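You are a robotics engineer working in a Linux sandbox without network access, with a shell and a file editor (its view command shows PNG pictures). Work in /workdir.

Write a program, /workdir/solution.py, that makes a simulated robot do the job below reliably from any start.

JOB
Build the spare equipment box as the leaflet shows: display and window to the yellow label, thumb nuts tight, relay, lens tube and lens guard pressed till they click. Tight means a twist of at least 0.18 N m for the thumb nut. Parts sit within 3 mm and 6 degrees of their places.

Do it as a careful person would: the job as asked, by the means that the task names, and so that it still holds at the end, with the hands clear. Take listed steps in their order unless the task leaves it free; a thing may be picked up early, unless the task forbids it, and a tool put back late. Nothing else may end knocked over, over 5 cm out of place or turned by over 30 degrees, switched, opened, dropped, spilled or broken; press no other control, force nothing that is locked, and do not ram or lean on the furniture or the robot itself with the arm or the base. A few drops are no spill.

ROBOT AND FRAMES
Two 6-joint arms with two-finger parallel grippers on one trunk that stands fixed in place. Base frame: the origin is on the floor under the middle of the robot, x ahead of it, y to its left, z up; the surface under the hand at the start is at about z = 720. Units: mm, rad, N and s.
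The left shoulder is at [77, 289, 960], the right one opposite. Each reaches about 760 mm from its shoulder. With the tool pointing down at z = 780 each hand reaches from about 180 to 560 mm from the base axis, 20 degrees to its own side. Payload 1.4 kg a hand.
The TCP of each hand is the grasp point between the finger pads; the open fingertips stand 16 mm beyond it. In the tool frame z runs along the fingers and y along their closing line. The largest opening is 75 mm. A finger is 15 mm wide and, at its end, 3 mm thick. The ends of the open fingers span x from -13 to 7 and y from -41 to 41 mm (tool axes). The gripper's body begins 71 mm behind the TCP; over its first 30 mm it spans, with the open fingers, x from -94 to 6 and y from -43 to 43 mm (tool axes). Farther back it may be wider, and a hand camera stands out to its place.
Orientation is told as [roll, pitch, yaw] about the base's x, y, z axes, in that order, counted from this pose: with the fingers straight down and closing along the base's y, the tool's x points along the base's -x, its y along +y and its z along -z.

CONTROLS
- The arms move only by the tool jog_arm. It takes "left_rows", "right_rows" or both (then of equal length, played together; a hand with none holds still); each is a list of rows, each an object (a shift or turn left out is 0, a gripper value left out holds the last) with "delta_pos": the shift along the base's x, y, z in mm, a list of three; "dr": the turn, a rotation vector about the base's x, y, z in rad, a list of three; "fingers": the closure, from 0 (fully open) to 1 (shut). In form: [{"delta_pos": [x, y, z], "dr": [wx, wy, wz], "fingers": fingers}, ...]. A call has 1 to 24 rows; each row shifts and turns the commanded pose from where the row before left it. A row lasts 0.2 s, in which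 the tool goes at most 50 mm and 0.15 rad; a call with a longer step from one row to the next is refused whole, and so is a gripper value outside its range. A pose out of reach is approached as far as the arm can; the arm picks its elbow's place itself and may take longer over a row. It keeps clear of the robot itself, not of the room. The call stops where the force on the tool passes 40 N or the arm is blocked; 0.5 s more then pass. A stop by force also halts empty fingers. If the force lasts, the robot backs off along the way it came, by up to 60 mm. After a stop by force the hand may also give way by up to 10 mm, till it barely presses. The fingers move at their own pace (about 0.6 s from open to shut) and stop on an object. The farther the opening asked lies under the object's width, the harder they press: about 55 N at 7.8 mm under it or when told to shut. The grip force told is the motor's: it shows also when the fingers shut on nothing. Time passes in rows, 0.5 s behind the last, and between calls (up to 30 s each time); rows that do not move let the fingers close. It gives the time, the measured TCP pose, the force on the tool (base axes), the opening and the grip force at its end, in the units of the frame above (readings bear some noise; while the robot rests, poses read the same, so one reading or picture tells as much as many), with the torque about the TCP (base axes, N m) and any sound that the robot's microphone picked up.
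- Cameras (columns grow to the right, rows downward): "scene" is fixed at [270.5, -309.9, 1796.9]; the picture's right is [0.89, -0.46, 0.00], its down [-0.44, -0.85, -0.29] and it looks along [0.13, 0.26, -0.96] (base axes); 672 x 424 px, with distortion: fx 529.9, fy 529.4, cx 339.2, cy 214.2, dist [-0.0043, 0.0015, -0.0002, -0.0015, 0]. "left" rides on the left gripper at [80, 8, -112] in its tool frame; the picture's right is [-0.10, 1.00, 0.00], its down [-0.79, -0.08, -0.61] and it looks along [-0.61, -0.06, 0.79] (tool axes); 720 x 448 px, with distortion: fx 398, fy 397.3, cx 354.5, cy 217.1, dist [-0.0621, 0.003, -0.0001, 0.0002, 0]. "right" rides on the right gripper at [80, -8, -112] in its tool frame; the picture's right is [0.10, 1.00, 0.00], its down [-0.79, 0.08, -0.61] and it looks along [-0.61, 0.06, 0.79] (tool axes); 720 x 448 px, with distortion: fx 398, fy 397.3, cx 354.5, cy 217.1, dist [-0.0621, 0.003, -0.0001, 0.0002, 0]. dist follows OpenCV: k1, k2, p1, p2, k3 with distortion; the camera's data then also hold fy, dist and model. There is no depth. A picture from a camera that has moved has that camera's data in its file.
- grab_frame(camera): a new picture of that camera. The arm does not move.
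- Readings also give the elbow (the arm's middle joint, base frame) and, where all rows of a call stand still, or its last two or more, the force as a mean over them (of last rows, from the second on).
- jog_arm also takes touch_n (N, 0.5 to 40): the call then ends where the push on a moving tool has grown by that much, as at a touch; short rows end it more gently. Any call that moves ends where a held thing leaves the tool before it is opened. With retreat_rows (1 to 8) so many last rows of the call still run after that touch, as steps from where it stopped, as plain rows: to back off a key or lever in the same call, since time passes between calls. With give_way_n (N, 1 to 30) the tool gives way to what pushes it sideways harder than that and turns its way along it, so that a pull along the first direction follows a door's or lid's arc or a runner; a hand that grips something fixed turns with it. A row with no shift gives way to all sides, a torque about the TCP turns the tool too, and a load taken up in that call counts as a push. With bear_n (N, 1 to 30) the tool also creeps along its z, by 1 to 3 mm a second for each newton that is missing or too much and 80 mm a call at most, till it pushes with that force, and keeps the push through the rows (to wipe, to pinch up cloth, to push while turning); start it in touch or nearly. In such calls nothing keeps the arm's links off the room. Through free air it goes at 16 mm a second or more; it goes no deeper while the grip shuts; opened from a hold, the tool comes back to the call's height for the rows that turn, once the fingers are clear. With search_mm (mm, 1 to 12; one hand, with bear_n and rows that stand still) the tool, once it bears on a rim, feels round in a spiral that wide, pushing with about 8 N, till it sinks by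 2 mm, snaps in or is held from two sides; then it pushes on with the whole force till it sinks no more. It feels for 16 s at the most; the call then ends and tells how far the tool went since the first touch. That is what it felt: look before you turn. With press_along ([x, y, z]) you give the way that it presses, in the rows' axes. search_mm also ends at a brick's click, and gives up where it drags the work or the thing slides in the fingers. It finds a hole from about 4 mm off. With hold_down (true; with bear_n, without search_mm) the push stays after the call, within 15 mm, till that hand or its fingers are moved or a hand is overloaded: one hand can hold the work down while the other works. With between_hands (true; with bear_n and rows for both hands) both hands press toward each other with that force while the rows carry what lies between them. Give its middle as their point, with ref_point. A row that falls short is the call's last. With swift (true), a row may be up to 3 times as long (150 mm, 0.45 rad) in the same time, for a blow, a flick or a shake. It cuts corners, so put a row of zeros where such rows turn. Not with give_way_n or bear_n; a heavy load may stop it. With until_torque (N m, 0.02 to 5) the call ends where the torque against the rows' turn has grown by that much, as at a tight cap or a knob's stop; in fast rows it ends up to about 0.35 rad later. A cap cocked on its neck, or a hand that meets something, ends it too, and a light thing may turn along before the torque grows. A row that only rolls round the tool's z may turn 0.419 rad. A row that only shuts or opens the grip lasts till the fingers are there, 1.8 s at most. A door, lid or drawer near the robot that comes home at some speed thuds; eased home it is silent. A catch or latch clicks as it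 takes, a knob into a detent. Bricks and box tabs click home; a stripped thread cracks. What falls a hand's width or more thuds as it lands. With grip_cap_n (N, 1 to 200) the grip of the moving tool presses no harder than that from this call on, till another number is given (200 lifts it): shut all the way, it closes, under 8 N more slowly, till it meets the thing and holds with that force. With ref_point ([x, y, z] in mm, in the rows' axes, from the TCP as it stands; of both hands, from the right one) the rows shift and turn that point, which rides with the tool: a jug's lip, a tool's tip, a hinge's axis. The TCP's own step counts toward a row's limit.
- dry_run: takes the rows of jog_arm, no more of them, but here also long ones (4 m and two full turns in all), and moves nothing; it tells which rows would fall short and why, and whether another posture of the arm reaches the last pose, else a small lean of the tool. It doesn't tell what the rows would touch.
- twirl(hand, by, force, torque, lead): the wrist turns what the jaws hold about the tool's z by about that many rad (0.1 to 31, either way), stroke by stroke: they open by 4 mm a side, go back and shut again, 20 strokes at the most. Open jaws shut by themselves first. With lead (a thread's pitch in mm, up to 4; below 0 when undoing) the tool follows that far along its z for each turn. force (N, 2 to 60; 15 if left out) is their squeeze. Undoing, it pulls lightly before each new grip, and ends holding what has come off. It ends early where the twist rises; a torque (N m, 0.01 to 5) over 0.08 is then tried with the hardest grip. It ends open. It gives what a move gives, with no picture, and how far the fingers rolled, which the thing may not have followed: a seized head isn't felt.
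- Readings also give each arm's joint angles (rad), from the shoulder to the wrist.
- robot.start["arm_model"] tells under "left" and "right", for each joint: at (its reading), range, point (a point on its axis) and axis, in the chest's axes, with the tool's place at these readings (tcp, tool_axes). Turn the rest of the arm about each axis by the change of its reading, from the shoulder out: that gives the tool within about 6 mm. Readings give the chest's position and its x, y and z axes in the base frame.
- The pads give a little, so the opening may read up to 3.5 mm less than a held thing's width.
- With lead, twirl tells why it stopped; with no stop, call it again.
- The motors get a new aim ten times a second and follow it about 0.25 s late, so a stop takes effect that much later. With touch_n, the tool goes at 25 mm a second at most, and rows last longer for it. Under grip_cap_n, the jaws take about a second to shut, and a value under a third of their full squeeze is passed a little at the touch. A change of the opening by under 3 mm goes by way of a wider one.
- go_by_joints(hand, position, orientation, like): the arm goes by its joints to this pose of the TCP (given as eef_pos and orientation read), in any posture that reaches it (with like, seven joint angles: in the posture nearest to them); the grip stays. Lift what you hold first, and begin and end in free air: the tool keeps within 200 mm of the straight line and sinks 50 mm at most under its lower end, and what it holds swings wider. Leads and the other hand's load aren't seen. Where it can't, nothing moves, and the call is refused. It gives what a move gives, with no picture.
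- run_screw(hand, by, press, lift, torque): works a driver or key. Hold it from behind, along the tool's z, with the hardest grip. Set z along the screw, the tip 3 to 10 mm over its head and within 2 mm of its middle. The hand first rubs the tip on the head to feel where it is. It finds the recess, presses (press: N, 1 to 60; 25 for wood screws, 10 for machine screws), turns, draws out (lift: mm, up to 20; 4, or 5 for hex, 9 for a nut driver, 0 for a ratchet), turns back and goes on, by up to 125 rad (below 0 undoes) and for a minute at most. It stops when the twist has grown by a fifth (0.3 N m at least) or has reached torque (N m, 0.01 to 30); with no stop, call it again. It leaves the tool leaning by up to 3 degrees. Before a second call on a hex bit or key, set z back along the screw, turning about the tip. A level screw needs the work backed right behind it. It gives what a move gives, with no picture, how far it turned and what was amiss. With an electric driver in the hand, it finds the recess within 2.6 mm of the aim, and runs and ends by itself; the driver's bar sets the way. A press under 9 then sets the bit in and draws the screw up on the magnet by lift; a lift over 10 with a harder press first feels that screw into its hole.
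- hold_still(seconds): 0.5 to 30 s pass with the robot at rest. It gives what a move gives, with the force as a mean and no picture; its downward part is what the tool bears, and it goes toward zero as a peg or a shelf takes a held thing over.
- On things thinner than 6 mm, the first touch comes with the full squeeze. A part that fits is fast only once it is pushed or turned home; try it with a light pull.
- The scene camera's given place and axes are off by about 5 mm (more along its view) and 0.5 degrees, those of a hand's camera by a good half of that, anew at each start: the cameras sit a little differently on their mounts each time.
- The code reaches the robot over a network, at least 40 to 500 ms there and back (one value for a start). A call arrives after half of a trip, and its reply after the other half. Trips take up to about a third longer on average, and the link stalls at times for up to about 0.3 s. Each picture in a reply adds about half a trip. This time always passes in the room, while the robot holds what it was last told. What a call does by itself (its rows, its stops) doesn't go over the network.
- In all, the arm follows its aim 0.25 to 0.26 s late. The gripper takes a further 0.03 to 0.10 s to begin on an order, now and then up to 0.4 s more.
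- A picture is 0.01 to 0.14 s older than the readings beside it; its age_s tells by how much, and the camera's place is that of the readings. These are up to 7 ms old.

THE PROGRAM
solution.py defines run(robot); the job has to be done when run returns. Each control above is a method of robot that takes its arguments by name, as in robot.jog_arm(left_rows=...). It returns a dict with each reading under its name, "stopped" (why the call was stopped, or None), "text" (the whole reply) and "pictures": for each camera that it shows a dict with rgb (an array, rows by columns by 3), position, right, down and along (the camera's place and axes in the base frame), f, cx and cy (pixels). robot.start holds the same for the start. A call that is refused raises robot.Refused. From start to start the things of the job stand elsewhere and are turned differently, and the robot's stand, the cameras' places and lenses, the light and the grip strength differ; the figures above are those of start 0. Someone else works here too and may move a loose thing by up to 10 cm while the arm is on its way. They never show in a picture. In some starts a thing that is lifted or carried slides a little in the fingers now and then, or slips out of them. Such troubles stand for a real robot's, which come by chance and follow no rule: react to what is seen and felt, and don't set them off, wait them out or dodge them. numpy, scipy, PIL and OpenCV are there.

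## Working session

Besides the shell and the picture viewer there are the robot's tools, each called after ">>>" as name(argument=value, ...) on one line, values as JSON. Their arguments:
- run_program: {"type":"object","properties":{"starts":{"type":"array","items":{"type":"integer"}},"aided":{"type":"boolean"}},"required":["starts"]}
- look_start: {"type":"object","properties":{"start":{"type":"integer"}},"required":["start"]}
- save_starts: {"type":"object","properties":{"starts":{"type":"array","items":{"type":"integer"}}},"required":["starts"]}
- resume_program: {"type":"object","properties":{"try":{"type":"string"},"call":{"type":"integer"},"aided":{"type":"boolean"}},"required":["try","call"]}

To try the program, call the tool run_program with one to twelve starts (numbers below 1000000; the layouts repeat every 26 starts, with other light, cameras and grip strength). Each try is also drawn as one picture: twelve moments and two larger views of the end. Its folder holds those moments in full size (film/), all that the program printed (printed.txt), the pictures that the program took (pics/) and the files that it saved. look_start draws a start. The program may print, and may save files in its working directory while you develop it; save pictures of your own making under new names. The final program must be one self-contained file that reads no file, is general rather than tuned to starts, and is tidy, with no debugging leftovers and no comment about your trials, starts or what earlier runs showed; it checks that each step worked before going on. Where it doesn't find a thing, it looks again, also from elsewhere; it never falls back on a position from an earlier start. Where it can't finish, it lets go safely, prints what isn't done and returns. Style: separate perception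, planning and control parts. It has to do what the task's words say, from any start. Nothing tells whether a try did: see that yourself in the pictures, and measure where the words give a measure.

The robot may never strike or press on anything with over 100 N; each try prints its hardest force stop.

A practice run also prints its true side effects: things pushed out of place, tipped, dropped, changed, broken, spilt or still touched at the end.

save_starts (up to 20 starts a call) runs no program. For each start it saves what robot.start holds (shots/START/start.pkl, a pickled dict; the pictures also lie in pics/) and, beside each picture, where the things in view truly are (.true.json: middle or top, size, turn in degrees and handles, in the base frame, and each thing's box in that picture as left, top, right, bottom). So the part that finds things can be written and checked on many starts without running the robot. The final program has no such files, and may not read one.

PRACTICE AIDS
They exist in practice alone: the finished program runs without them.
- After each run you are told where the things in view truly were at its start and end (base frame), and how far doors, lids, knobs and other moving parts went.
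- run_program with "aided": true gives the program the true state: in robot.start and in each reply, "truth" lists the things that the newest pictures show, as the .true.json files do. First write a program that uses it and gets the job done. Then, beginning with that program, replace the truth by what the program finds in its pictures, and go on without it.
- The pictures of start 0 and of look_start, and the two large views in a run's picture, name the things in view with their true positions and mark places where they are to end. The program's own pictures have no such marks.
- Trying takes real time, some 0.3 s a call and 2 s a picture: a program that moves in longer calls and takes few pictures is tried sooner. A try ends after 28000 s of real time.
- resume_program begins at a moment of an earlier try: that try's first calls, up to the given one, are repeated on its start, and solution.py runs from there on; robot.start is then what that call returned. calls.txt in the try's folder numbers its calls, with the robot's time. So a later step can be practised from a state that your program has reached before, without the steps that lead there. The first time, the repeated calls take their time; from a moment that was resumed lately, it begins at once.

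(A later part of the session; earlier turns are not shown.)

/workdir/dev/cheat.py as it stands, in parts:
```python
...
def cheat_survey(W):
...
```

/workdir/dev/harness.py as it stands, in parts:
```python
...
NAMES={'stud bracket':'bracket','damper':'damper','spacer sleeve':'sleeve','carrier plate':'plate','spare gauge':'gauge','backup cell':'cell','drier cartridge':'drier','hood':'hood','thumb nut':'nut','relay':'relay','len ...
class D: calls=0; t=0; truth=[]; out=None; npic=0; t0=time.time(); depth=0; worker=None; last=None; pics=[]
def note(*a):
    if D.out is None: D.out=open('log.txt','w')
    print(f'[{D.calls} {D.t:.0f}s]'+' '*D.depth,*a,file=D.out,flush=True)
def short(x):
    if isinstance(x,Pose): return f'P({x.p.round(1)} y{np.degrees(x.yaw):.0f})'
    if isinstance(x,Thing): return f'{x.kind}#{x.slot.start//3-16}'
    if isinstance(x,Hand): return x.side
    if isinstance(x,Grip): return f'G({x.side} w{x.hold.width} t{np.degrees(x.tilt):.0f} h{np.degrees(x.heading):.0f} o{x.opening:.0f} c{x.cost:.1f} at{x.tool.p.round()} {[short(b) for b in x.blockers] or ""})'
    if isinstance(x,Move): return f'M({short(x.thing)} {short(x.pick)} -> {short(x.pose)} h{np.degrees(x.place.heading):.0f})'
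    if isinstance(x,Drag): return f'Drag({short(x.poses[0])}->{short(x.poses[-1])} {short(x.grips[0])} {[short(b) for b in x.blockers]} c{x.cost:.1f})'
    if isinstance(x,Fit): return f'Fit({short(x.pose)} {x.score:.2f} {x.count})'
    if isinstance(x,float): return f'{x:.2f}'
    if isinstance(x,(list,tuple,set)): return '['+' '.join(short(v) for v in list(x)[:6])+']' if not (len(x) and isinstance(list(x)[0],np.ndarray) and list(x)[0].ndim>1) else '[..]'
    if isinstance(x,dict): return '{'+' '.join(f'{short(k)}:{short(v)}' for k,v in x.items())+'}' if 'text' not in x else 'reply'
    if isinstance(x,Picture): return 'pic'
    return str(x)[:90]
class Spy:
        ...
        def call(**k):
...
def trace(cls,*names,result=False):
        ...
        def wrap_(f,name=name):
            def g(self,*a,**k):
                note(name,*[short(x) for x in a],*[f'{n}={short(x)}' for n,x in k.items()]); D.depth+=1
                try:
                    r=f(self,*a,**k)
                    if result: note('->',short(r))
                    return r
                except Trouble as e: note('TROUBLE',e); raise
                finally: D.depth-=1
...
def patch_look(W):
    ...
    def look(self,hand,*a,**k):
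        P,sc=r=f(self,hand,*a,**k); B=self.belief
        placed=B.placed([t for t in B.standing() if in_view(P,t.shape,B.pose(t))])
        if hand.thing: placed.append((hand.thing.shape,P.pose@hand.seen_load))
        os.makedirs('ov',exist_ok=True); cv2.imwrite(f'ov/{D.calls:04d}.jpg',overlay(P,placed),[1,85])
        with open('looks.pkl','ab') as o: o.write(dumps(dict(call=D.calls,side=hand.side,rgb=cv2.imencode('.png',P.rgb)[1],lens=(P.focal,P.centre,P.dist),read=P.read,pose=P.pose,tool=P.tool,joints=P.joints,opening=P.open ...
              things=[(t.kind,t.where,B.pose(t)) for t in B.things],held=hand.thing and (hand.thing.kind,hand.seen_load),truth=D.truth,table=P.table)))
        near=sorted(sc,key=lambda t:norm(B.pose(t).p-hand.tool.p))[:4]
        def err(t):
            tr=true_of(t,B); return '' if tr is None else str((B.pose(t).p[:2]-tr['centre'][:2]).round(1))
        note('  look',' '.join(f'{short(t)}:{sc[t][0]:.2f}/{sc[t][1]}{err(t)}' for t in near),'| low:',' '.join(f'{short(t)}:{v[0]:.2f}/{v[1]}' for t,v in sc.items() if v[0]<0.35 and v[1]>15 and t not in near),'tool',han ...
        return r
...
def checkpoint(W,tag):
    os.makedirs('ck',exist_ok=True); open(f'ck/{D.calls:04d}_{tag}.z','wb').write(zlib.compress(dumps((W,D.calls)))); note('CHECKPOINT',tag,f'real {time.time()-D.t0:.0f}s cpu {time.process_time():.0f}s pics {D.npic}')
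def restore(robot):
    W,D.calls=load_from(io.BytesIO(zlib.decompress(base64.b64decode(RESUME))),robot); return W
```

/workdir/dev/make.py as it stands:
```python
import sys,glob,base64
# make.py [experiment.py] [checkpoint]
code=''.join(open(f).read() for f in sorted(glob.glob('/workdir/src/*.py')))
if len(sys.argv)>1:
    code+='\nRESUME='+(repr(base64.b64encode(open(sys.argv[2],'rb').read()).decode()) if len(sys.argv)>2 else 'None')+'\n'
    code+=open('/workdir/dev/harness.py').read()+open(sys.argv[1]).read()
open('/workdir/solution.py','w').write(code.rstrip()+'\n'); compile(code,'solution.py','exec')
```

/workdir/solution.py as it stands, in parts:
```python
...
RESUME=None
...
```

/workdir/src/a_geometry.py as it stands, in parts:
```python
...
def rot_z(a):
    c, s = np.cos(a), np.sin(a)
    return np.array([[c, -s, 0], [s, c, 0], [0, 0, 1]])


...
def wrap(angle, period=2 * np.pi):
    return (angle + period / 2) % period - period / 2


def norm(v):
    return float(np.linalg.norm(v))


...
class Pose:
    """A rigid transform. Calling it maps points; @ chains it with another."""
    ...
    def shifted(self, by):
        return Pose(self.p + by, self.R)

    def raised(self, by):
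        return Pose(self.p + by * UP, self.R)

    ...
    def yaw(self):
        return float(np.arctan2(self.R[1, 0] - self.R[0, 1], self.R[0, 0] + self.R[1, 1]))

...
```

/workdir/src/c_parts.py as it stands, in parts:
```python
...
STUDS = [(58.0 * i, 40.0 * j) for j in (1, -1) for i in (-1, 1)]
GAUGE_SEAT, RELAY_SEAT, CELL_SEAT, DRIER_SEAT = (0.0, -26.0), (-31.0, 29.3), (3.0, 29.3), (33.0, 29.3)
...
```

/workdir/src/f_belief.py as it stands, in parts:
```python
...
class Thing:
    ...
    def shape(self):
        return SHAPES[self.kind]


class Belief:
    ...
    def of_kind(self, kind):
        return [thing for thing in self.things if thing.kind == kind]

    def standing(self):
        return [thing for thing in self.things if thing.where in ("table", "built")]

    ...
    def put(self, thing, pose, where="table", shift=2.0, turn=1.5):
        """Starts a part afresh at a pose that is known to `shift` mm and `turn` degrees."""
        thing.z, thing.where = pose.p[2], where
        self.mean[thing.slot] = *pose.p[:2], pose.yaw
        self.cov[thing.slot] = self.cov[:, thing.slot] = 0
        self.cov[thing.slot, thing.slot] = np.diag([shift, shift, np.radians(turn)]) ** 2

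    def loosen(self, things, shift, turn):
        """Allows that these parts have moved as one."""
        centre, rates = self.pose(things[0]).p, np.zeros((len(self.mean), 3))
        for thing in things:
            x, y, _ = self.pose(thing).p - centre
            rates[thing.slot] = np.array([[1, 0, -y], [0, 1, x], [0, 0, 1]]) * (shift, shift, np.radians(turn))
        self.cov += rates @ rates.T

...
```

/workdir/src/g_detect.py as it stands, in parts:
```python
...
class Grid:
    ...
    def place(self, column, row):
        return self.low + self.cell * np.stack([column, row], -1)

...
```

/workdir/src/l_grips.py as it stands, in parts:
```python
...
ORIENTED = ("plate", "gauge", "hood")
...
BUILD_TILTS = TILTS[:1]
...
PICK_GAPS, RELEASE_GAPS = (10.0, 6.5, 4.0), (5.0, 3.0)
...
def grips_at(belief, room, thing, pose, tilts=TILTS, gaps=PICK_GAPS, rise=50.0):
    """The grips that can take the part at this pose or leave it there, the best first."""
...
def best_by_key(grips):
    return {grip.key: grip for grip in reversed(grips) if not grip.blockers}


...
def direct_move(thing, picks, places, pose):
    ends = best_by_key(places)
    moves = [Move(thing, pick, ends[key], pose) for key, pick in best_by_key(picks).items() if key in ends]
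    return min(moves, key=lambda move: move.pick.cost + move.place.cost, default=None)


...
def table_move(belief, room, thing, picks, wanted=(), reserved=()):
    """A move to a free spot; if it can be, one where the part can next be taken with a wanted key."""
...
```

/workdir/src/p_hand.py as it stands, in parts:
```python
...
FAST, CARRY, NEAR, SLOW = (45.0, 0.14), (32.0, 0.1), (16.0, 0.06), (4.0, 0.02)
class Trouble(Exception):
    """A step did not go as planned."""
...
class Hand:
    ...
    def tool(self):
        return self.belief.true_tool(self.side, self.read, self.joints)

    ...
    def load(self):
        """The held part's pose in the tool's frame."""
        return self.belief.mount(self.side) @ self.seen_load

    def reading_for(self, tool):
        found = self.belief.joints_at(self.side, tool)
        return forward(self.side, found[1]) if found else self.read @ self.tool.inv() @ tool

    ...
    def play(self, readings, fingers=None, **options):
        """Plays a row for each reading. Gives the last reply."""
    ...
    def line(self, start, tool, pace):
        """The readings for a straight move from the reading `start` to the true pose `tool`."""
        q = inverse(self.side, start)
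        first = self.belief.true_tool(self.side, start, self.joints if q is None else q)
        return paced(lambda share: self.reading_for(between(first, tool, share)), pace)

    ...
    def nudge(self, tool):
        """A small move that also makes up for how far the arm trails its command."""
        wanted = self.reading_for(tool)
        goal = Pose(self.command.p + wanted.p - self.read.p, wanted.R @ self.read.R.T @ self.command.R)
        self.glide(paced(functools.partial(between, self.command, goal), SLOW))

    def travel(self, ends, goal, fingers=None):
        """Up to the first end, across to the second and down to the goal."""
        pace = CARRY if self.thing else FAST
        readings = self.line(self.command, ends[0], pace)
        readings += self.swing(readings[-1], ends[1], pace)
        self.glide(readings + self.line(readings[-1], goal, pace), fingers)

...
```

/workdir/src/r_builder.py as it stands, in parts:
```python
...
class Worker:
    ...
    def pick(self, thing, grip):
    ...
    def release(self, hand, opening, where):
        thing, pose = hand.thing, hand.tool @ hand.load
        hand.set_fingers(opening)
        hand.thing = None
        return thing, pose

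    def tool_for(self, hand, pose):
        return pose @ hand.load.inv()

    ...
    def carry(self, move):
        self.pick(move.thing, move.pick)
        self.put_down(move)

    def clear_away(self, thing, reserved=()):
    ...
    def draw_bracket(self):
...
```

View /workdir/start0/pics/000_scene.png

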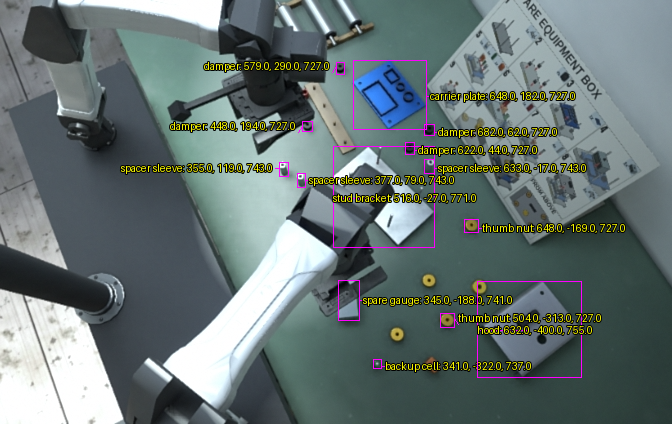

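```bash
cd /workdir; cat runs/013_start34/log.txt | cut -c1-230 | tail -70; python - <<'E'
import json
print(json.load(open('shots/0/pics/000_scene.true.json')).__repr__()[:1500])
E
```

```text
[64 111s]     ~ jog_a r 2 [-0.   0.7 21. ]  at [394.9, -70.5, 762.6] F [2.2, 2.0, -2.2] op 18.9  
[64 111s]  put_down M(damper#2 G(right w20 t0 h35 o40 c0.0 at[392. -70. 740.] ) -> P([ 386. -200.  720.] y-120) h17)
[65 114s]     ~ jog_a r 11 [  -4.2 -131.8   -0.2]  at [390.6, -201.5, 763.7] F [0.1, 0.1, 0.8] op 18.9  
[66 114s]     look damper#4:0.89/57[1.2 0.3] cell#8:0.95/29[0.4 0.4] bracket#0:0.84/54[-0.4  0.7] sleeve#11:0.95/23[-1.1 -0.2] | low:  tool [ 391.5 -200.5  762.2]
[67 116s]     ~ jog_a r 2 [ -3.9   1.  -19.1]  at [386.1, -200.5, 744.7] F [-3.0, -2.1, 2.3] op 18.9  
[68 117s]     ~ jog_a r 2 [ 0.3 -0.6 -4.8]  at [386.7, -201.8, 740.9] F [-1.5, -0.6, 5.0] op 18.9  
[69 118s]     ~ jog_a r 2 [0. 0. 0.]  at [386.4, -201.8, 740.5] F [-0.8, -0.5, 1.9] op 29.6  
[70 119s]     ~ jog_a r 3 [-0.2  0.1 27.6]  at [386.6, -202.0, 765.6] F [2.5, 0.7, -0.6] op 29.6  
[71 119s]     look damper#2:0.69/79[ 0.5 -0.5] damper#4:0.89/69[1.2 0.3] cell#8:0.95/27[0.4 0.4] bracket#0:0.85/51[-0.4  0.7] | low:  tool [ 387.2 -200.6  763.4]
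[71 119s] clear_away sleeve#11 [..]
[71 119s]  pick sleeve#11 G(right w14 t0 h43 o34 c0.0 at[394.  16. 758.] )
[71 119s]   reach_for sleeve#11 G(right w14 t0 h43 o34 c0.0 at[394.  16. 758.] )
[72 122s]      ~ jog_a r 11 [  3.7 214.5  50.3]  at [390.4, 13.2, 816.8] F [-5.4, -4.3, 1.5] op 33.7  
[73 122s]      look sleeve#11:0.59/90[-0.9  0.1] sleeve#14:0.70/39[-0.5  0.5] sleeve#13:0.74/20[-1.8  0.8] bracket#0:0.78/133[-0.2  0.8] | low:  tool [387.6  17.  814.2]
[74 124s]      ~ jog_a r 3 [  7.3   0.2 -29.6]  at [396.9, 13.2, 788.3] F [-2.0, -1.8, 1.4] op 33.7  
[75 124s]      look sleeve#11:0.46/98[-0.9  0.3] sleeve#14:0.74/52[-0.4  0.6] bracket#0:0.81/85[-0.2  0.9] drier#9:0.88/47[-2.5  0.3] | low:  tool [394.1  17.1 785.4]
[76 126s]      ~ jog_a r 3 [  0.2   0.1 -27.3]  at [398.0, 13.9, 761.1] F [-0.8, 0.3, 2.3] op 33.7  
[77 126s]     look sleeve#11:0.54/106[-0.9  0.3] sleeve#14:0.63/54[-0.4  0.6] bracket#0:0.85/51[-0.2  0.9] drier#9:0.86/48[-2.5  0.3] | low:  tool [395.3  17.8 758.2]
[78 127s]     ~ jog_a r 2 [0. 0. 0.]  at [398.2, 13.3, 760.5] F [0.3, 0.3, 0.3] op 13.0  
[79 127s]     look sleeve#11:0.61/50[-0.5  0.4] bracket#0:0.87/79[-0.2  1. ] drier#9:0.85/48[-2.4  0.3] damper#3:0.92/6[0.2 2.1] | low:  tool [395.6  17.2 757.2]
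[80 129s]     ~ jog_a r 2 [ 0.5  0.1 20. ]  at [398.0, 13.5, 778.4] F [-3.4, -3.4, -0.4] op 13.0  
[80 129s]  put_down M(sleeve#11 G(right w14 t0 h43 o34 c0.0 at[394.  16. 758.] ) -> P([ 266. -140.  720.] y38) h38)
[81 132s]     ~ jog_a r 14 [-123.2 -153.1    0.6]  at [274.8, -140.4, 780.1] F [2.0, 1.2, -1.1] op 13.0  
[82 132s]     look damper#2:0.90/64[ 0.5 -0.2] damper#4:0.94/54[1.3 0.7] cell#8:0.79/52[0.6 0.7] bracket#0:0.90/27[-0.1  1. ] | low:  tool [ 273.5 -136.3  779.2]
[83 134s]     ~ jog_a r 2 [ -5.7  -3.4 -20. ]  at [270.0, -142.8, 760.7] F [0.0, 0.2, 1.5] op 13.0  
[84 135s]     ~ jog_a r 2 [ 0.1  0.1 -4.6]  at [269.4, -143.1, 758.1] F [-0.2, -1.6, 7.3] op 13.0  
[85 136s]     ~ jog_a r 2 [0. 0. 0.]  at [269.2, -143.2, 757.0] F [0.1, -0.6, 2.6] op 23.8  
[86 137s]     ~ jog_a r 4 [ 0.1  0.2 39.7]  at [268.9, -143.4, 795.0] F [-0.3, 0.7, -1.5] op 23.8  
[87 137s]     look sleeve#11:0.67/97[ 0.5 -0.7] damper#2:0.91/60[ 0.5 -0.2] damper#4:0.93/52[1.2 0.7] cell#8:0.79/51[0.6 0.7] | low:  tool [ 268.1 -139.5  793.9]
[87 137s] clear_away sleeve#14 [..]
[87 137s]  pick sleeve#14 G(left w14 t10 h-48 o34 c0.5 at[448.  47. 759.] )
[87 137s]   reach_for sleeve#14 G(left w14 t10 h-48 o34 c0.5 at[448.  47. 759.] )
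[87 137s]    park right
[88 143s]       ~ jog_a r 21 [ -58.4 -352.8  186.8]  at [210.5, -495.7, 981.8] F [-0.2, 0.0, -1.8] op 23.8  
[89 148s]      ~ jog_a l 24 [ 238.4 -454.4  -49.6]  at [453.3, 40.3, 929.7] F [-6.9, 4.2, -2.5] op 34.0  
[90 150s]      ~ jog_a l 4 [   0.5   -0.4 -104.2]  at [455.0, 39.8, 826.4] F [-1.1, 0.6, 1.7] op 34.0  
[91 150s]      look sleeve#14:0.76/93[-0.4  0.7] bracket#0:0.69/158[-0.2  1. ] damper#1:0.95/54[-1.3  2.3] plate#5:0.92/108[-2.3  1.7] | low:  tool [453.2  52.3 819.3]
[92 151s]      ~ jog_a l 3 [ -4.7  -6.1 -32.2]  at [450.7, 35.3, 794.3] F [-1.1, 0.9, 2.7] op 34.0  
[93 151s]      look sleeve#14:0.83/100[-0.4  0.8] bracket#0:0.77/119[-0.2  1.1] damper#1:0.94/57[-1.3  2.3] plate#5:0.93/29[-2.3  1.7] | low:  tool [450.3  50.1 787.6]
[94 153s]      ~ jog_a l 3 [ -1.4  -2.3 -27.9]  at [448.5, 32.0, 766.6] F [-0.4, 0.7, 1.3] op 34.0  
[95 153s]     look sleeve#14:0.82/108[-0.5  0.8] sleeve#13:0.91/30[-1.7  1. ] bracket#0:0.77/72[-0.2  1.1] damper#1:0.93/59[-1.3  2.3] | low:  tool [448.1  47.1 759.8]
[96 154s]     ~ jog_a l 2 [0. 0. 0.]  at [450.0, 33.0, 766.4] F [-2.9, 2.3, 0.5] op 12.7  
[97 154s]     look sleeve#14:0.66/56[-0.6  1.1] sleeve#13:0.89/34[-1.7  1. ] bracket#0:0.40/50[0.8 2.1] damper#1:0.93/59[-1.3  2.3] | low:  tool [449.9  48.5 759.4]
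[98 156s]     ~ jog_a l 2 [ 1.6  0.4 20.1]  at [449.8, 33.9, 783.7] F [0.5, -0.1, -2.2] op 12.7  
[98 156s]  put_down M(sleeve#14 G(left w14 t10 h-48 o34 c0.5 at[448.  47. 759.] ) -> P([338. 184. 720.] y-78) h-23)
[99 159s]     ~ jog_a l 14 [-110.4  144.7   -4.4]  at [340.9, 177.5, 781.7] F [-1.9, 0.2, 1.8] op 12.7  
[100 159s]     look drier#9:0.75/77[-2.6  0.4] sleeve#12:0.70/90[-2.8  0.4] plate#5:0.80/155[-2.4  1.8] bracket#0:0.69/47[0.8 2.1] | low:  tool [336.9 184.5 777.4]
[101 161s]     ~ jog_a l 2 [  2.2   0.5 -15.5]  at [342.3, 178.4, 766.3] F [-4.8, 0.5, 1.7] op 12.7  
[102 162s]     ~ jog_a l 2 [ 0.2  0.2 -4.3]  at [342.0, 178.6, 762.8] F [-2.6, 0.0, 9.2] op 12.7  
[103 163s]     ~ jog_a l 2 [0. 0. 0.]  at [342.1, 177.8, 762.3] F [-1.8, 0.7, 2.0] op 23.7  
[104 165s]     ~ jog_a l 4 [-0.2 -0.6 37.9]  at [341.9, 177.8, 798.2] F [0.5, 0.4, -1.4] op 23.7  
[105 165s]     look sleeve#14:0.82/98[-2.  -0.5] drier#9:0.71/74[-2.6  0.3] sleeve#12:0.69/87[-2.9  0.3] sleeve#13:0.72/46[-1.8  1. ] | low:  tool [337.4 185.4 793.7]
[105 165s] pull bracket#0 Drag(P([529.6 -41.4 720. ] y-90)->P([305.5   0.4 720. ] y-44) G(right w5 t20 h6 o25 c1.3 at[487.  16. 764.] ) ['sleeve#11', 'damper#2', 'sleeve#14'] c11.7)
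[105 165s]  reach_for bracket#0 G(right w5 t20 h6 o25 c1.3 at[487.  16. 764.] )
[105 165s]   park left
[106 170s]      ~ jog_a l 19 [-119.9  320.2  179.4]  at [221.7, 497.8, 978.2] F [-0.2, -0.4, -1.1] op 23.7  
[107 175s]     ~ jog_a r 24 [280.1 457.3 -60.3]  at [488.8, -38.9, 923.1] F [-7.1, -4.4, -1.7] op 24.8  
[108 177s]     ~ jog_a r 5 [ -7.1  50.1 -53.2]  at [482.9, 11.5, 870.2] F [-5.5, -5.6, -1.3] op 24.8  
[109 177s]     look bracket#0:0.66/316[0.8 2.1] sleeve#13:0.78/69[-1.7  1.1] damper#1:0.94/48[-1.4  2.4] damper#3:0.93/49[0.2 2.3] | low:  tool [482.2  16.3 870. ]
[110 179s]     ~ jog_a r 3 [  3.9   0.5 -26.5]  at [486.8, 11.7, 843.7] F [-0.8, -0.5, 0.9] op 24.8  
[111 179s]     look bracket#0:0.64/334[0.7 2.1] sleeve#13:0.83/76[-1.6  1.1] damper#1:0.86/44[-1.4  2.4] damper#3:0.92/51[0.2 2.3] | low:  tool [486.   16.1 843.4]
[112 181s]     ~ jog_a r 7 [  0.3   0.7 -78.8]  at [487.9, 12.5, 765.2] F [0.1, 0.4, 1.3] op 24.8  
[113 184s]    ~ jog_a r 2 [0. 0. 0.] {'grip_cap_n': np.int64(18)} at [487.6, 12.8, 763.5] F [4.3, 4.2, 0.1] op 5.5  
[114 189s]    ~ jog_a r 24 [-230.5   -2.1    0. ]  at [313.3, 13.6, 765.3] F [8.8, 0.1, -3.4] op 5.6  right hand out of reach, approached as far as the arm can: row 21 (row 21: the arm would meet the robot's body; short by 5.0 mm 
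[115 191s]    ~ jog_a r 24 [-72.3  -4.8  -2. ]  at [310.7, 13.5, 765.5] F [7.8, -0.1, -4.4] op 5.6  right hand out of reach, approached as far as the arm can: row 7 (row 7: the arm would meet the robot's body; short by 3.0 mm and 
[116 192s]    ~ jog_a r 1 [-0.  0. -0.]  at [310.7, 13.5, 765.5] F [7.1, 0.6, -3.2] op 5.6  
[117 193s]    ~ jog_a r 2 [0. 0. 0.] {'grip_cap_n': np.int64(200)} at [292.1, 10.2, 762.6] F [-0.7, -1.5, 1.1] op 24.8  
[118 194s]    ~ jog_a r 8 [-18.7  -3.5  88.5]  at [292.1, 10.2, 762.6] F [-0.5, 0.0, 0.5] op 24.8  right hand out of reach, approached as far as the arm can: row 1 (row 1: the arm would meet the robot's body; short by 6.0 mm and 0
[119 194s]    look bracket#0:0.07/212[-75.5  18.3] sleeve#14:0.89/66[-2.  -0.4] drier#9:0.82/32[-2.5  0.3] sleeve#12:0.69/38[-2.8  0.4] | low: nut#16:0.27/28 tool [289.1  11.3 762.9]
[119 194s] CHECKPOINT drawn real 359s cpu 20s pics 45
{'time_s': 0.0, 'things': [{'name': 'stud bracket', 'centre': [516.0, -27.0, 771.0], 'size': [200.0, 105.0, 102.0], 'yaw': -75.0, 'tilt': 0, 'foot_top_z': [720.0, 822.0], 'box': [333, 146, 434, 247]}, {'name': 'damper', 'centre': [579.0, 290.0, 727.0], 'size': [20.0, 20.0, 15.0], 'yaw': -71.0, 'tilt': 0, 'foot_top_z': [720.0, 735.0], 'box': [336, 62, 344, 74]}, {'name': 'spacer sleeve', 'centre': [633.0, -17.0, 743.0], 'size': [14.0, 14.0, 46.0], 'yaw': -149.0, 'tilt': 0, 'foot_top_z': [720.0, 766.0], 'box': [424, 159, 434, 173]}, {'name': 'damper', 'centre': [448.0, 194.0, 727.0], 'size': [20.0, 20.0, 15.0], 'yaw': 136.0, 'tilt': 0, 'foot_top_z': [720.0, 735.0], 'box': [302, 121, 312, 131]}, {'name': 'spacer sleeve', 'centre': [355.0, 119.0, 743.0], 'size': [14.0, 14.0, 46.0], 'yaw': 65.0, 'tilt': 0, 'foot_top_z': [720.0, 766.0], 'box': [279, 162, 288, 176]}, {'name': 'damper',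 'centre': [682.0, 62.0, 727.0], 'size': [20.0, 20.0, 15.0], 'yaw': 154.0, 'tilt': 0, 'foot_top_z': [720.0, 735.0], 'box': [424, 124, 434, 135]}, {'name': 'spacer sleeve', 'centre': [408.0, -55.0, 743.0], 'size': [14.0, 14.0, 46.0], 'yaw': 110.0, 'tilt': 0, 'foot_top_z': [720.0, 766.0]}, {'name': 'damper', 'centre': [622.0, 44.0, 727.0], 'size': [20.0, 20.0, 15.0], 'yaw': -6.0, 'tilt': 0, 'foot_top_z': [720.0, 735.0], 'box': [405, 142, 414, 154]}, {'name': 'spacer sleeve', 'centre': [377.0, 79.0, 743.0], 'size': [14.0, 14.0, 46.0], 'yaw': -165.0, 'tilt': 0, 'foot_top_z': [720.0, 766.0], 'box': [297, 17
```

View /workdir/runs/013_start34/film.png

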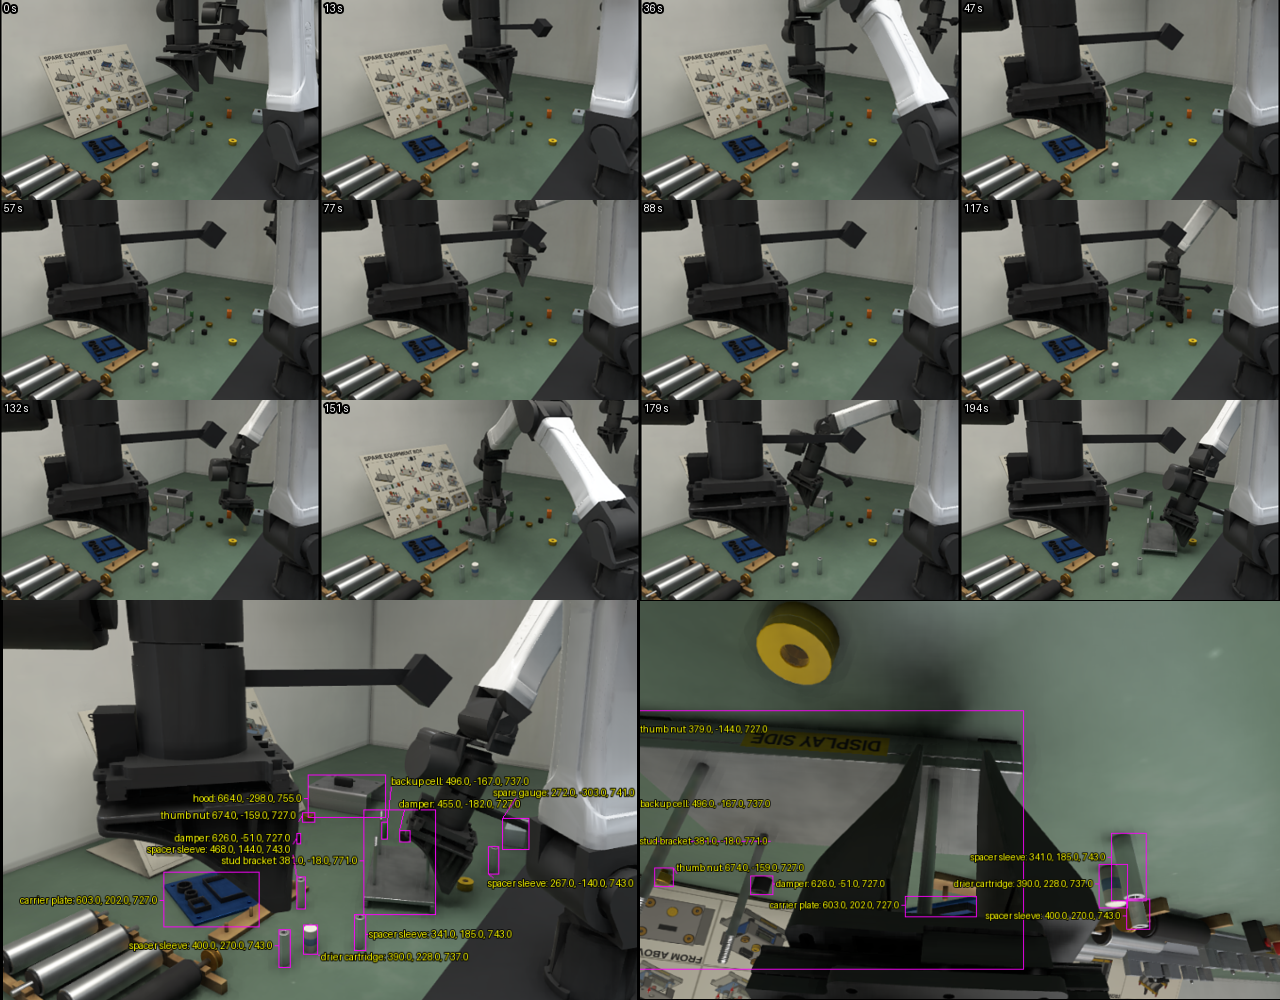

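```bash
cd /workdir; cat > src/n_leaflet.py <<'E'
# ======================================================================================
# Planning: the leaflet
# ======================================================================================

@dataclass(frozen=True)
class Seat:
    """A part's place on another one, how far above it the two first meet, and how it is made fast."""
    kind: str
    base: str
    at: tuple
    entry: float
    finish: str = "rest"


LEAFLET = [
    [Seat("damper", "bracket", (x, y, 20.0), 82.0) for x, y in STUDS],
    [Seat("plate", "bracket", (0.0, 0.0, 35.0), 67.0)],
    [Seat("gauge", "plate", (*GAUGE_SEAT, 4.4), 9.0)],
    [Seat("relay", "plate", (*RELAY_SEAT, 4.4), 9.0, "click")],
    [Seat("cell", "plate", (*CELL_SEAT, 4.4), 10.0)],
    [Seat("drier", "plate", (*DRIER_SEAT, 4.4), 10.0)],
    [Seat("tube", "gauge", (0.0, 0.0, 35.4), 6.5, "click")],
    [Seat("sleeve", "bracket", (x, y, 39.5), 62.5) for x, y in STUDS],
    [Seat("hood", "bracket", (0.0, 0.0, 38.9), 16.5)],
    [Seat("nut", "bracket", (x, y, 88.5), 13.5, "screw") for x, y in STUDS],
    [Seat("guard", "tube", (0.0, 0.0, 14.4), 9.5, "click")],
]


def seat_pose(belief, seat):
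    return belief.pose(belief.of_kind(seat.base)[0]) @ Pose(seat.at)


def nearest_fit(kind, pose, yaw):
    """Of all turns in which the part sits right at this pose, the one nearest to yaw."""
    turn = 0.0 if kind in ORIENTED else yaw - pose.yaw
    return pose @ Pose(R=rot_z(turn - wrap(turn, np.pi) if kind == "relay" else turn))


E
cat > src/s_steps.py <<'E'
# ======================================================================================
# Control: the steps of the job
# ======================================================================================

class Builder(Worker):
    """Fits the parts in the leaflet's order."""

    def bring(self, seat):
        """Moves parts about until one for this seat can be taken straight to it."""
        for _ in range(6):
            options = []
            for thing in [t for t in self.belief.of_kind(seat.kind) if t.where == "table"]:
                room, pose = self.room(thing), seat_pose(self.belief, seat)
                places = grips_at(self.belief, room, thing, pose, BUILD_TILTS, RELEASE_GAPS, seat.entry + 25)
                picks = grips_at(self.belief, room, thing, self.belief.pose(thing))
                move = direct_move(thing, picks, places, pose)
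                if move:
                    return move
                options.append((picks[0].cost if picks else np.inf, thing, room, picks, places))
            if not options:
                raise Trouble(f"no {seat.kind} is at hand")
            _, thing, room, picks, places = min(options, key=lambda option: option[0])
            move = table_move(self.belief, room, thing, picks, best_by_key(places))
            if move:
                self.carry(move)
            elif picks and picks[0].blockers:
                self.clear_away(next(iter(picks[0].blockers)))
            else:
                raise Trouble(f"the {seat.kind} is out of reach")
        raise Trouble(f"the {seat.kind} can't be brought to its place")

    def over(self, hand, seat, height):
        """The tool's pose with its load at this height over the seat."""
        pose = nearest_fit(seat.kind, seat_pose(self.belief, seat), (hand.tool @ hand.load).yaw)
        return self.tool_for(hand, pose.raised(height))

    def height(self, hand, seat):
        return float((hand.tool @ hand.load).p[2] - seat_pose(self.belief, seat).p[2])

    def miss(self, hand, seat):
        pose = hand.tool @ hand.load
        goal = nearest_fit(seat.kind, seat_pose(self.belief, seat), pose.yaw)
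        return np.array([*(pose.p - goal.p), np.degrees(wrap(pose.yaw - goal.yaw))])

    def line_up(self, hand, seat):
        hand.move(self.over(hand, seat, seat.entry + 5))
        for _ in range(3):
            self.look(hand)
            miss = self.miss(hand, seat)
            if norm(miss[:2]) < 0.6 and abs(miss[3]) < 0.4:
                break
            hand.nudge(self.over(hand, seat, self.height(hand, seat)))

    def lower(self, hand, seat, height, pace=SLOW, **options):
        start = hand.tool
        rise = height - self.height(hand, seat)
        first = hand.reading_for(start)
        shift = hand.command.p - first.p
        readings = [r.shifted(shift * (1, 1, 0)) for r in hand.line(first, start.raised(rise), pace)]
        hand.play(readings, **options)
        return self.height(hand, seat)

    def fit(self, seat):
        move = self.bring(seat)
        hand = self.pick(move.thing, move.pick)
        pose = nearest_fit(seat.kind, move.pose, (move.place.tool @ hand.load).yaw)
        self.travel(hand, self.tool_for(hand, pose.raised(seat.entry + 22)))
        self.look(hand)
        self.line_up(hand, seat)
        built = [t for t in self.belief.standing() if t.where == "built" or t.kind == "bracket"]
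        if self.lower(hand, seat, seat.entry - 8) > seat.entry - 4.5:
            self.look(hand)
            self.miss(hand, seat)
            hand.play([hand.command] * 2, bear_n=8, search_mm=4)
            self.belief.loosen(built, 1, 0.5)
        self.look(hand)
        self.miss(hand, seat)
        if self.height(hand, seat) > seat.entry - 1.5 and seat.finish != "screw":
            raise Trouble(f"the {seat.kind} did not go in")
        if seat.finish == "screw":
            for _ in range(5):
                reply = hand.call("twirl", hand=hand.side, by=31, force=20, torque=0.24, lead=0.8)
                self.miss(hand, seat)
                if reply["stopped"] or "twist" in reply["text"]:
                    break
        else:
            if self.height(hand, seat) > 10:
                self.lower(hand, seat, 6, (8.0, 0.02), touch_n=15)
            self.lower(hand, seat, -4)
            if seat.finish == "click":
                self.miss(hand, seat)
                hand.play([hand.command] * 10, bear_n=25)
        self.belief.loosen(built, 0.7, 0.3)
        self.look(hand)
        self.miss(hand, seat)
        thing, pose = self.release(hand, move.place.opening, "built")
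        self.belief.put(thing, nearest_fit(seat.kind, seat_pose(self.belief, seat), pose.yaw), "built", 0.7, 0.5)
        hand.move(hand.tool.raised(max(seat.entry, thing.shape.height - move.pick.hold.floor) + 12))
        self.look(hand)


E
python - <<'E'
import re
s=open('dev/harness.py').read()
s=s.replace("    if isinstance(x,float):","    if isinstance(x,Seat): return f'Seat({x.kind} {x.at})'\n    if isinstance(x,np.ndarray) and x.ndim==1: return str(x.round(1))\n    if isinstance(x,float):")
s=s.replace("        return r\n    W.look=look","        if hand.thing:\n            hp=hand.tool@hand.load; c=[t for t in D.truth if NAMES.get(t['name'])==hand.thing.kind]; tr=min(c,key=lambda t:norm(np.array(t['centre'][:2])-hp.p[:2])) if c else None\n            if tr: note('  held',short(hp),'true',tr['centre'][:2],tr['foot_top_z'],'yaw',tr['yaw'],'tilt',tr['tilt'],[(t['centre'][:2],t['yaw']) for t in D.truth if t['name']=='stud bracket'])\n        return r\n    W.look=look")
open('dev/harness.py','w').write(s)
s=open('dev/make.py').read()
s=s.replace("open('/workdir/dev/harness.py').read()+","open('/workdir/dev/harness.py').read()+open('/workdir/dev/cheat.py').read()+")
open('dev/make.py','w').write(s)
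E
cat > dev/e1.py <<'E'
trace(Worker,'pick','put_down','clear_away','pull','park'); trace(Builder,'fit','line_up'); trace(Builder,'bring','miss','lower','follow_load',result=True); patch_look(Worker)
def run(robot):
    robot=Spy(robot)
    try:
        if RESUME: W=restore(robot)
        else:
            W=Builder(robot); W.done=0; cheat_survey(W); checkpoint(W,'survey')
            W.draw_bracket(); checkpoint(W,'drawn')
        for seat in [s for step in LEAFLET for s in step][W.done:STOP]:
            W.fit(seat); W.done+=1; checkpoint(W,f'{W.done}{seat.kind}')
    except Exception: note(traceback.format_exc()); print('failed')
STOP=9
E
sed -i "s/def short(x):/def short(x):\n    if isinstance(x,np.floating): x=float(x)/" dev/harness.py
python dev/make.py dev/e1.py; (for i in $(seq 1 12); do sleep 30; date; top -bn1 | head -12 | tail -6; done > /tmp/top.log 2>&1 &)
```

```text
(no output)
```

>>> run_program(starts=[28,51,34], aided=true)

```text
start 28: the program ran to its end; ended at 278 s after 147 calls; force stops 0; side effects: eb bracket is still touched; picture: runs/015_start28/film.png
truly, at the start (base frame, mm): stud bracket middle [597.0, -18.0, 771.0], turned -145.0 degrees; damper middle [323.0, 281.0, 727.0], turned 72.0 degrees; spacer sleeve middle [446.0, 238.0, 743.0], turned -166.0 degrees; damper middle [332.0, 14.0, 727.0], turned 136.0 degrees; spacer sleeve middle [483.0, 117.0, 743.0], turned -41.0 degrees; damper middle [372.0, 285.0, 727.0], turned 72.0 degrees; spacer sleeve middle [452.0, 4.0, 743.0], turned -157.0 degrees; damper middle [326.0, -100.0, 727.0], turned 75.0 degrees; spacer sleeve middle [646.0, 136.0, 743.0], turned 175.0 degrees; carrier plate middle [596.0, 250.0, 727.0], turned -94.0 degrees; spare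 gauge middle [596.0, -362.0, 741.0], turned -98.0 degrees; backup cell middle [537.0, 113.0, 737.0], turned 34.0 degrees; drier cartridge middle [404.0, 46.0, 737.0], turned 73.0 degrees; hood middle [572.0, -215.0, 755.0], turned -174.0 degrees; thumb nut middle [410.0, -9.0, 727.0], turned 175.0 degrees; thumb nut middle [435.0, -159.0, 727.0], turned -21.0 degrees
truly, at the end (base frame, mm): stud bracket middle [319.0, -1.0, 771.0], turned 128.0 degrees; spacer sleeve middle [446.0, 238.0, 743.0], turned -166.0 degrees; spacer sleeve middle [483.0, 117.0, 743.0], turned -41.0 degrees; spacer sleeve middle [446.0, -271.0, 743.0], turned 121.0 degrees; spacer sleeve middle [646.0, 136.0, 743.0], turned 175.0 degrees; carrier plate middle [596.0, 250.0, 727.0], turned -94.0 degrees; spare gauge middle [596.0, -362.0, 741.0], turned -98.0 degrees; backup cell middle [537.0, 113.0, 737.0], turned 34.0 degrees; drier cartridge middle [397.0, 147.0, 737.0], turned 85.0 degrees; hood middle [572.0, -215.0, 755.0], turned -174.0 degrees; thumb nut middle [399.0, -223.0, 727.0], turned 172.0 degrees; thumb nut middle [435.0, -159.0, 727.0], turned -21.0 degrees; thumb nut middle [365.0, -134.0, 727.0], turned 116.0 degrees; thumb nut middle [523.0, -412.0, 727.0], turned 16.0 degrees; lens tube middle [436.0, 291.0, 732.0], turned -5.0 degrees; lens guard middle [440.0, 188.0, 727.0], turned 86.0 degrees
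failed

start 51: the program ran to its end; ended at 210 s after 110 calls; force stops 0; side effects: eb bracket is still touched; picture: runs/015_start51/film.png
truly, at the start (base frame, mm): stud bracket middle [519.0, 12.0, 771.0], turned 91.0 degrees; damper middle [294.0, 110.0, 727.0], turned -154.0 degrees; spacer sleeve middle [753.0, 295.0, 743.0], turned 145.0 degrees; damper middle [434.0, 60.0, 727.0], turned 104.0 degrees; spacer sleeve middle [644.0, 138.0, 743.0], turned 22.0 degrees; damper middle [499.0, 143.0, 727.0], turned 157.0 degrees; spacer sleeve middle [421.0, -51.0, 743.0], turned -104.0 degrees; damper middle [407.0, 133.0, 727.0], turned -25.0 degrees; spacer sleeve middle [410.0, 295.0, 743.0], turned 150.0 degrees; carrier plate middle [638.0, 248.0, 727.0], turned -96.0 degrees; spare gauge middle [363.0, -229.0, 741.0], turned -75.0 degrees; backup cell middle [472.0, 288.0, 737.0], turned -175.0 degrees; drier cartridge middle [723.0, -51.0, 737.0], turned 87.0 degrees; hood middle [585.0, -226.0, 755.0], turned -91.0 degrees; thumb nut middle [466.0, -136.0, 727.0], turned -133.0 degrees; thumb nut middle [332.0, -42.0, 727.0], turned -60.0 degrees
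truly, at the end (base frame, mm): stud bracket middle [420.0, -103.0, 771.0], turned 19.0 degrees; damper middle [294.0, 110.0, 727.0], turned -154.0 degrees; spacer sleeve middle [753.0, 295.0, 743.0], turned 145.0 degrees; spacer sleeve middle [644.0, 138.0, 743.0], turned 22.0 degrees; spacer sleeve middle [351.0, 28.0, 743.0], turned -135.0 degrees; spacer sleeve middle [410.0, 295.0, 743.0], turned 150.0 degrees; carrier plate middle [638.0, 248.0, 727.0], turned -96.0 degrees; spare gauge middle [398.0, -296.0, 741.0], turned 1.0 degrees; backup cell middle [472.0, 288.0, 737.0], turned -175.0 degrees; drier cartridge middle [723.0, -51.0, 737.0], turned 87.0 degrees; hood middle [585.0, -226.0, 755.0], turned -91.0 degrees; thumb nut middle [481.0, -354.0, 727.0], turned -164.0 degrees; thumb nut middle [332.0, -42.0, 727.0], turned -60.0 degrees; thumb nut middle [369.0, 18.0, 727.0], turned 101.0 degrees; thumb nut middle [293.0, -121.0, 727.0], turned -152.0 degrees; lens tube middle [723.0, 360.0, 732.0], turned 96.0 degrees
failed

start 34: the program ran to its end; ended at 172 s after 107 calls; force stops 0; side effects: none; picture: runs/015_start34/film.png
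truly, at the start (base frame, mm): stud bracket middle [530.0, -42.0, 771.0], turned -90.0 degrees; damper middle [619.0, 88.0, 727.0], turned 91.0 degrees; spacer sleeve middle [395.0, 16.0, 743.0], turned 44.0 degrees; damper middle [392.0, -69.0, 727.0], turned -102.0 degrees; spacer sleeve middle [400.0, 270.0, 743.0], turned -139.0 degrees; damper middle [626.0, -51.0, 727.0], turned 18.0 degrees; spacer sleeve middle [468.0, 144.0, 743.0], turned 178.0 degrees; damper middle [455.0, -182.0, 727.0], turned 33.0 degrees; spacer sleeve middle [449.0, 46.0, 743.0], turned -103.0 degrees; carrier plate middle [603.0, 202.0, 727.0], turned -22.0 degrees; spare gauge middle [272.0, -303.0, 741.0], turned -82.0 degrees; backup cell middle [496.0, -167.0, 737.0], turned -57.0 degrees; drier cartridge middle [390.0, 228.0, 737.0], turned -18.0 degrees; hood middle [664.0, -298.0, 755.0], turned 7.0 degrees; thumb nut middle [674.0, -159.0, 727.0], turned 109.0 degrees; thumb nut middle [301.0, -380.0, 727.0], turned 97.0 degrees
truly, at the end (base frame, mm): stud bracket middle [530.0, -42.0, 771.0], turned -90.0 degrees; damper middle [619.0, 88.0, 727.0], turned 91.0 degrees; spacer sleeve middle [339.0, 184.0, 743.0], turned 61.0 degrees; damper middle [385.0, -200.0, 727.0], turned -120.0 degrees; spacer sleeve middle [400.0, 270.0, 743.0], turned -139.0 degrees; damper middle [626.0, -51.0, 727.0], turned 18.0 degrees; spacer sleeve middle [468.0, 144.0, 743.0], turned 178.0 degrees; damper middle [455.0, -182.0, 727.0], turned 33.0 degrees; spacer sleeve middle [327.0, 244.0, 743.0], turned -82.0 degrees; carrier plate middle [603.0, 202.0, 727.0], turned -22.0 degrees; spare gauge middle [272.0, -303.0, 741.0], turned -82.0 degrees; backup cell middle [496.0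, -167.0, 737.0], turned -57.0 degrees; drier cartridge middle [390.0, 228.0, 737.0], turned -18.0 degrees; hood middle [664.0, -298.0, 755.0], turned 7.0 degrees; thumb nut middle [674.0, -159.0, 727.0], turned 109.0 degrees; thumb nut middle [301.0, -380.0, 727.0], turned 97.0 degrees
failed
```

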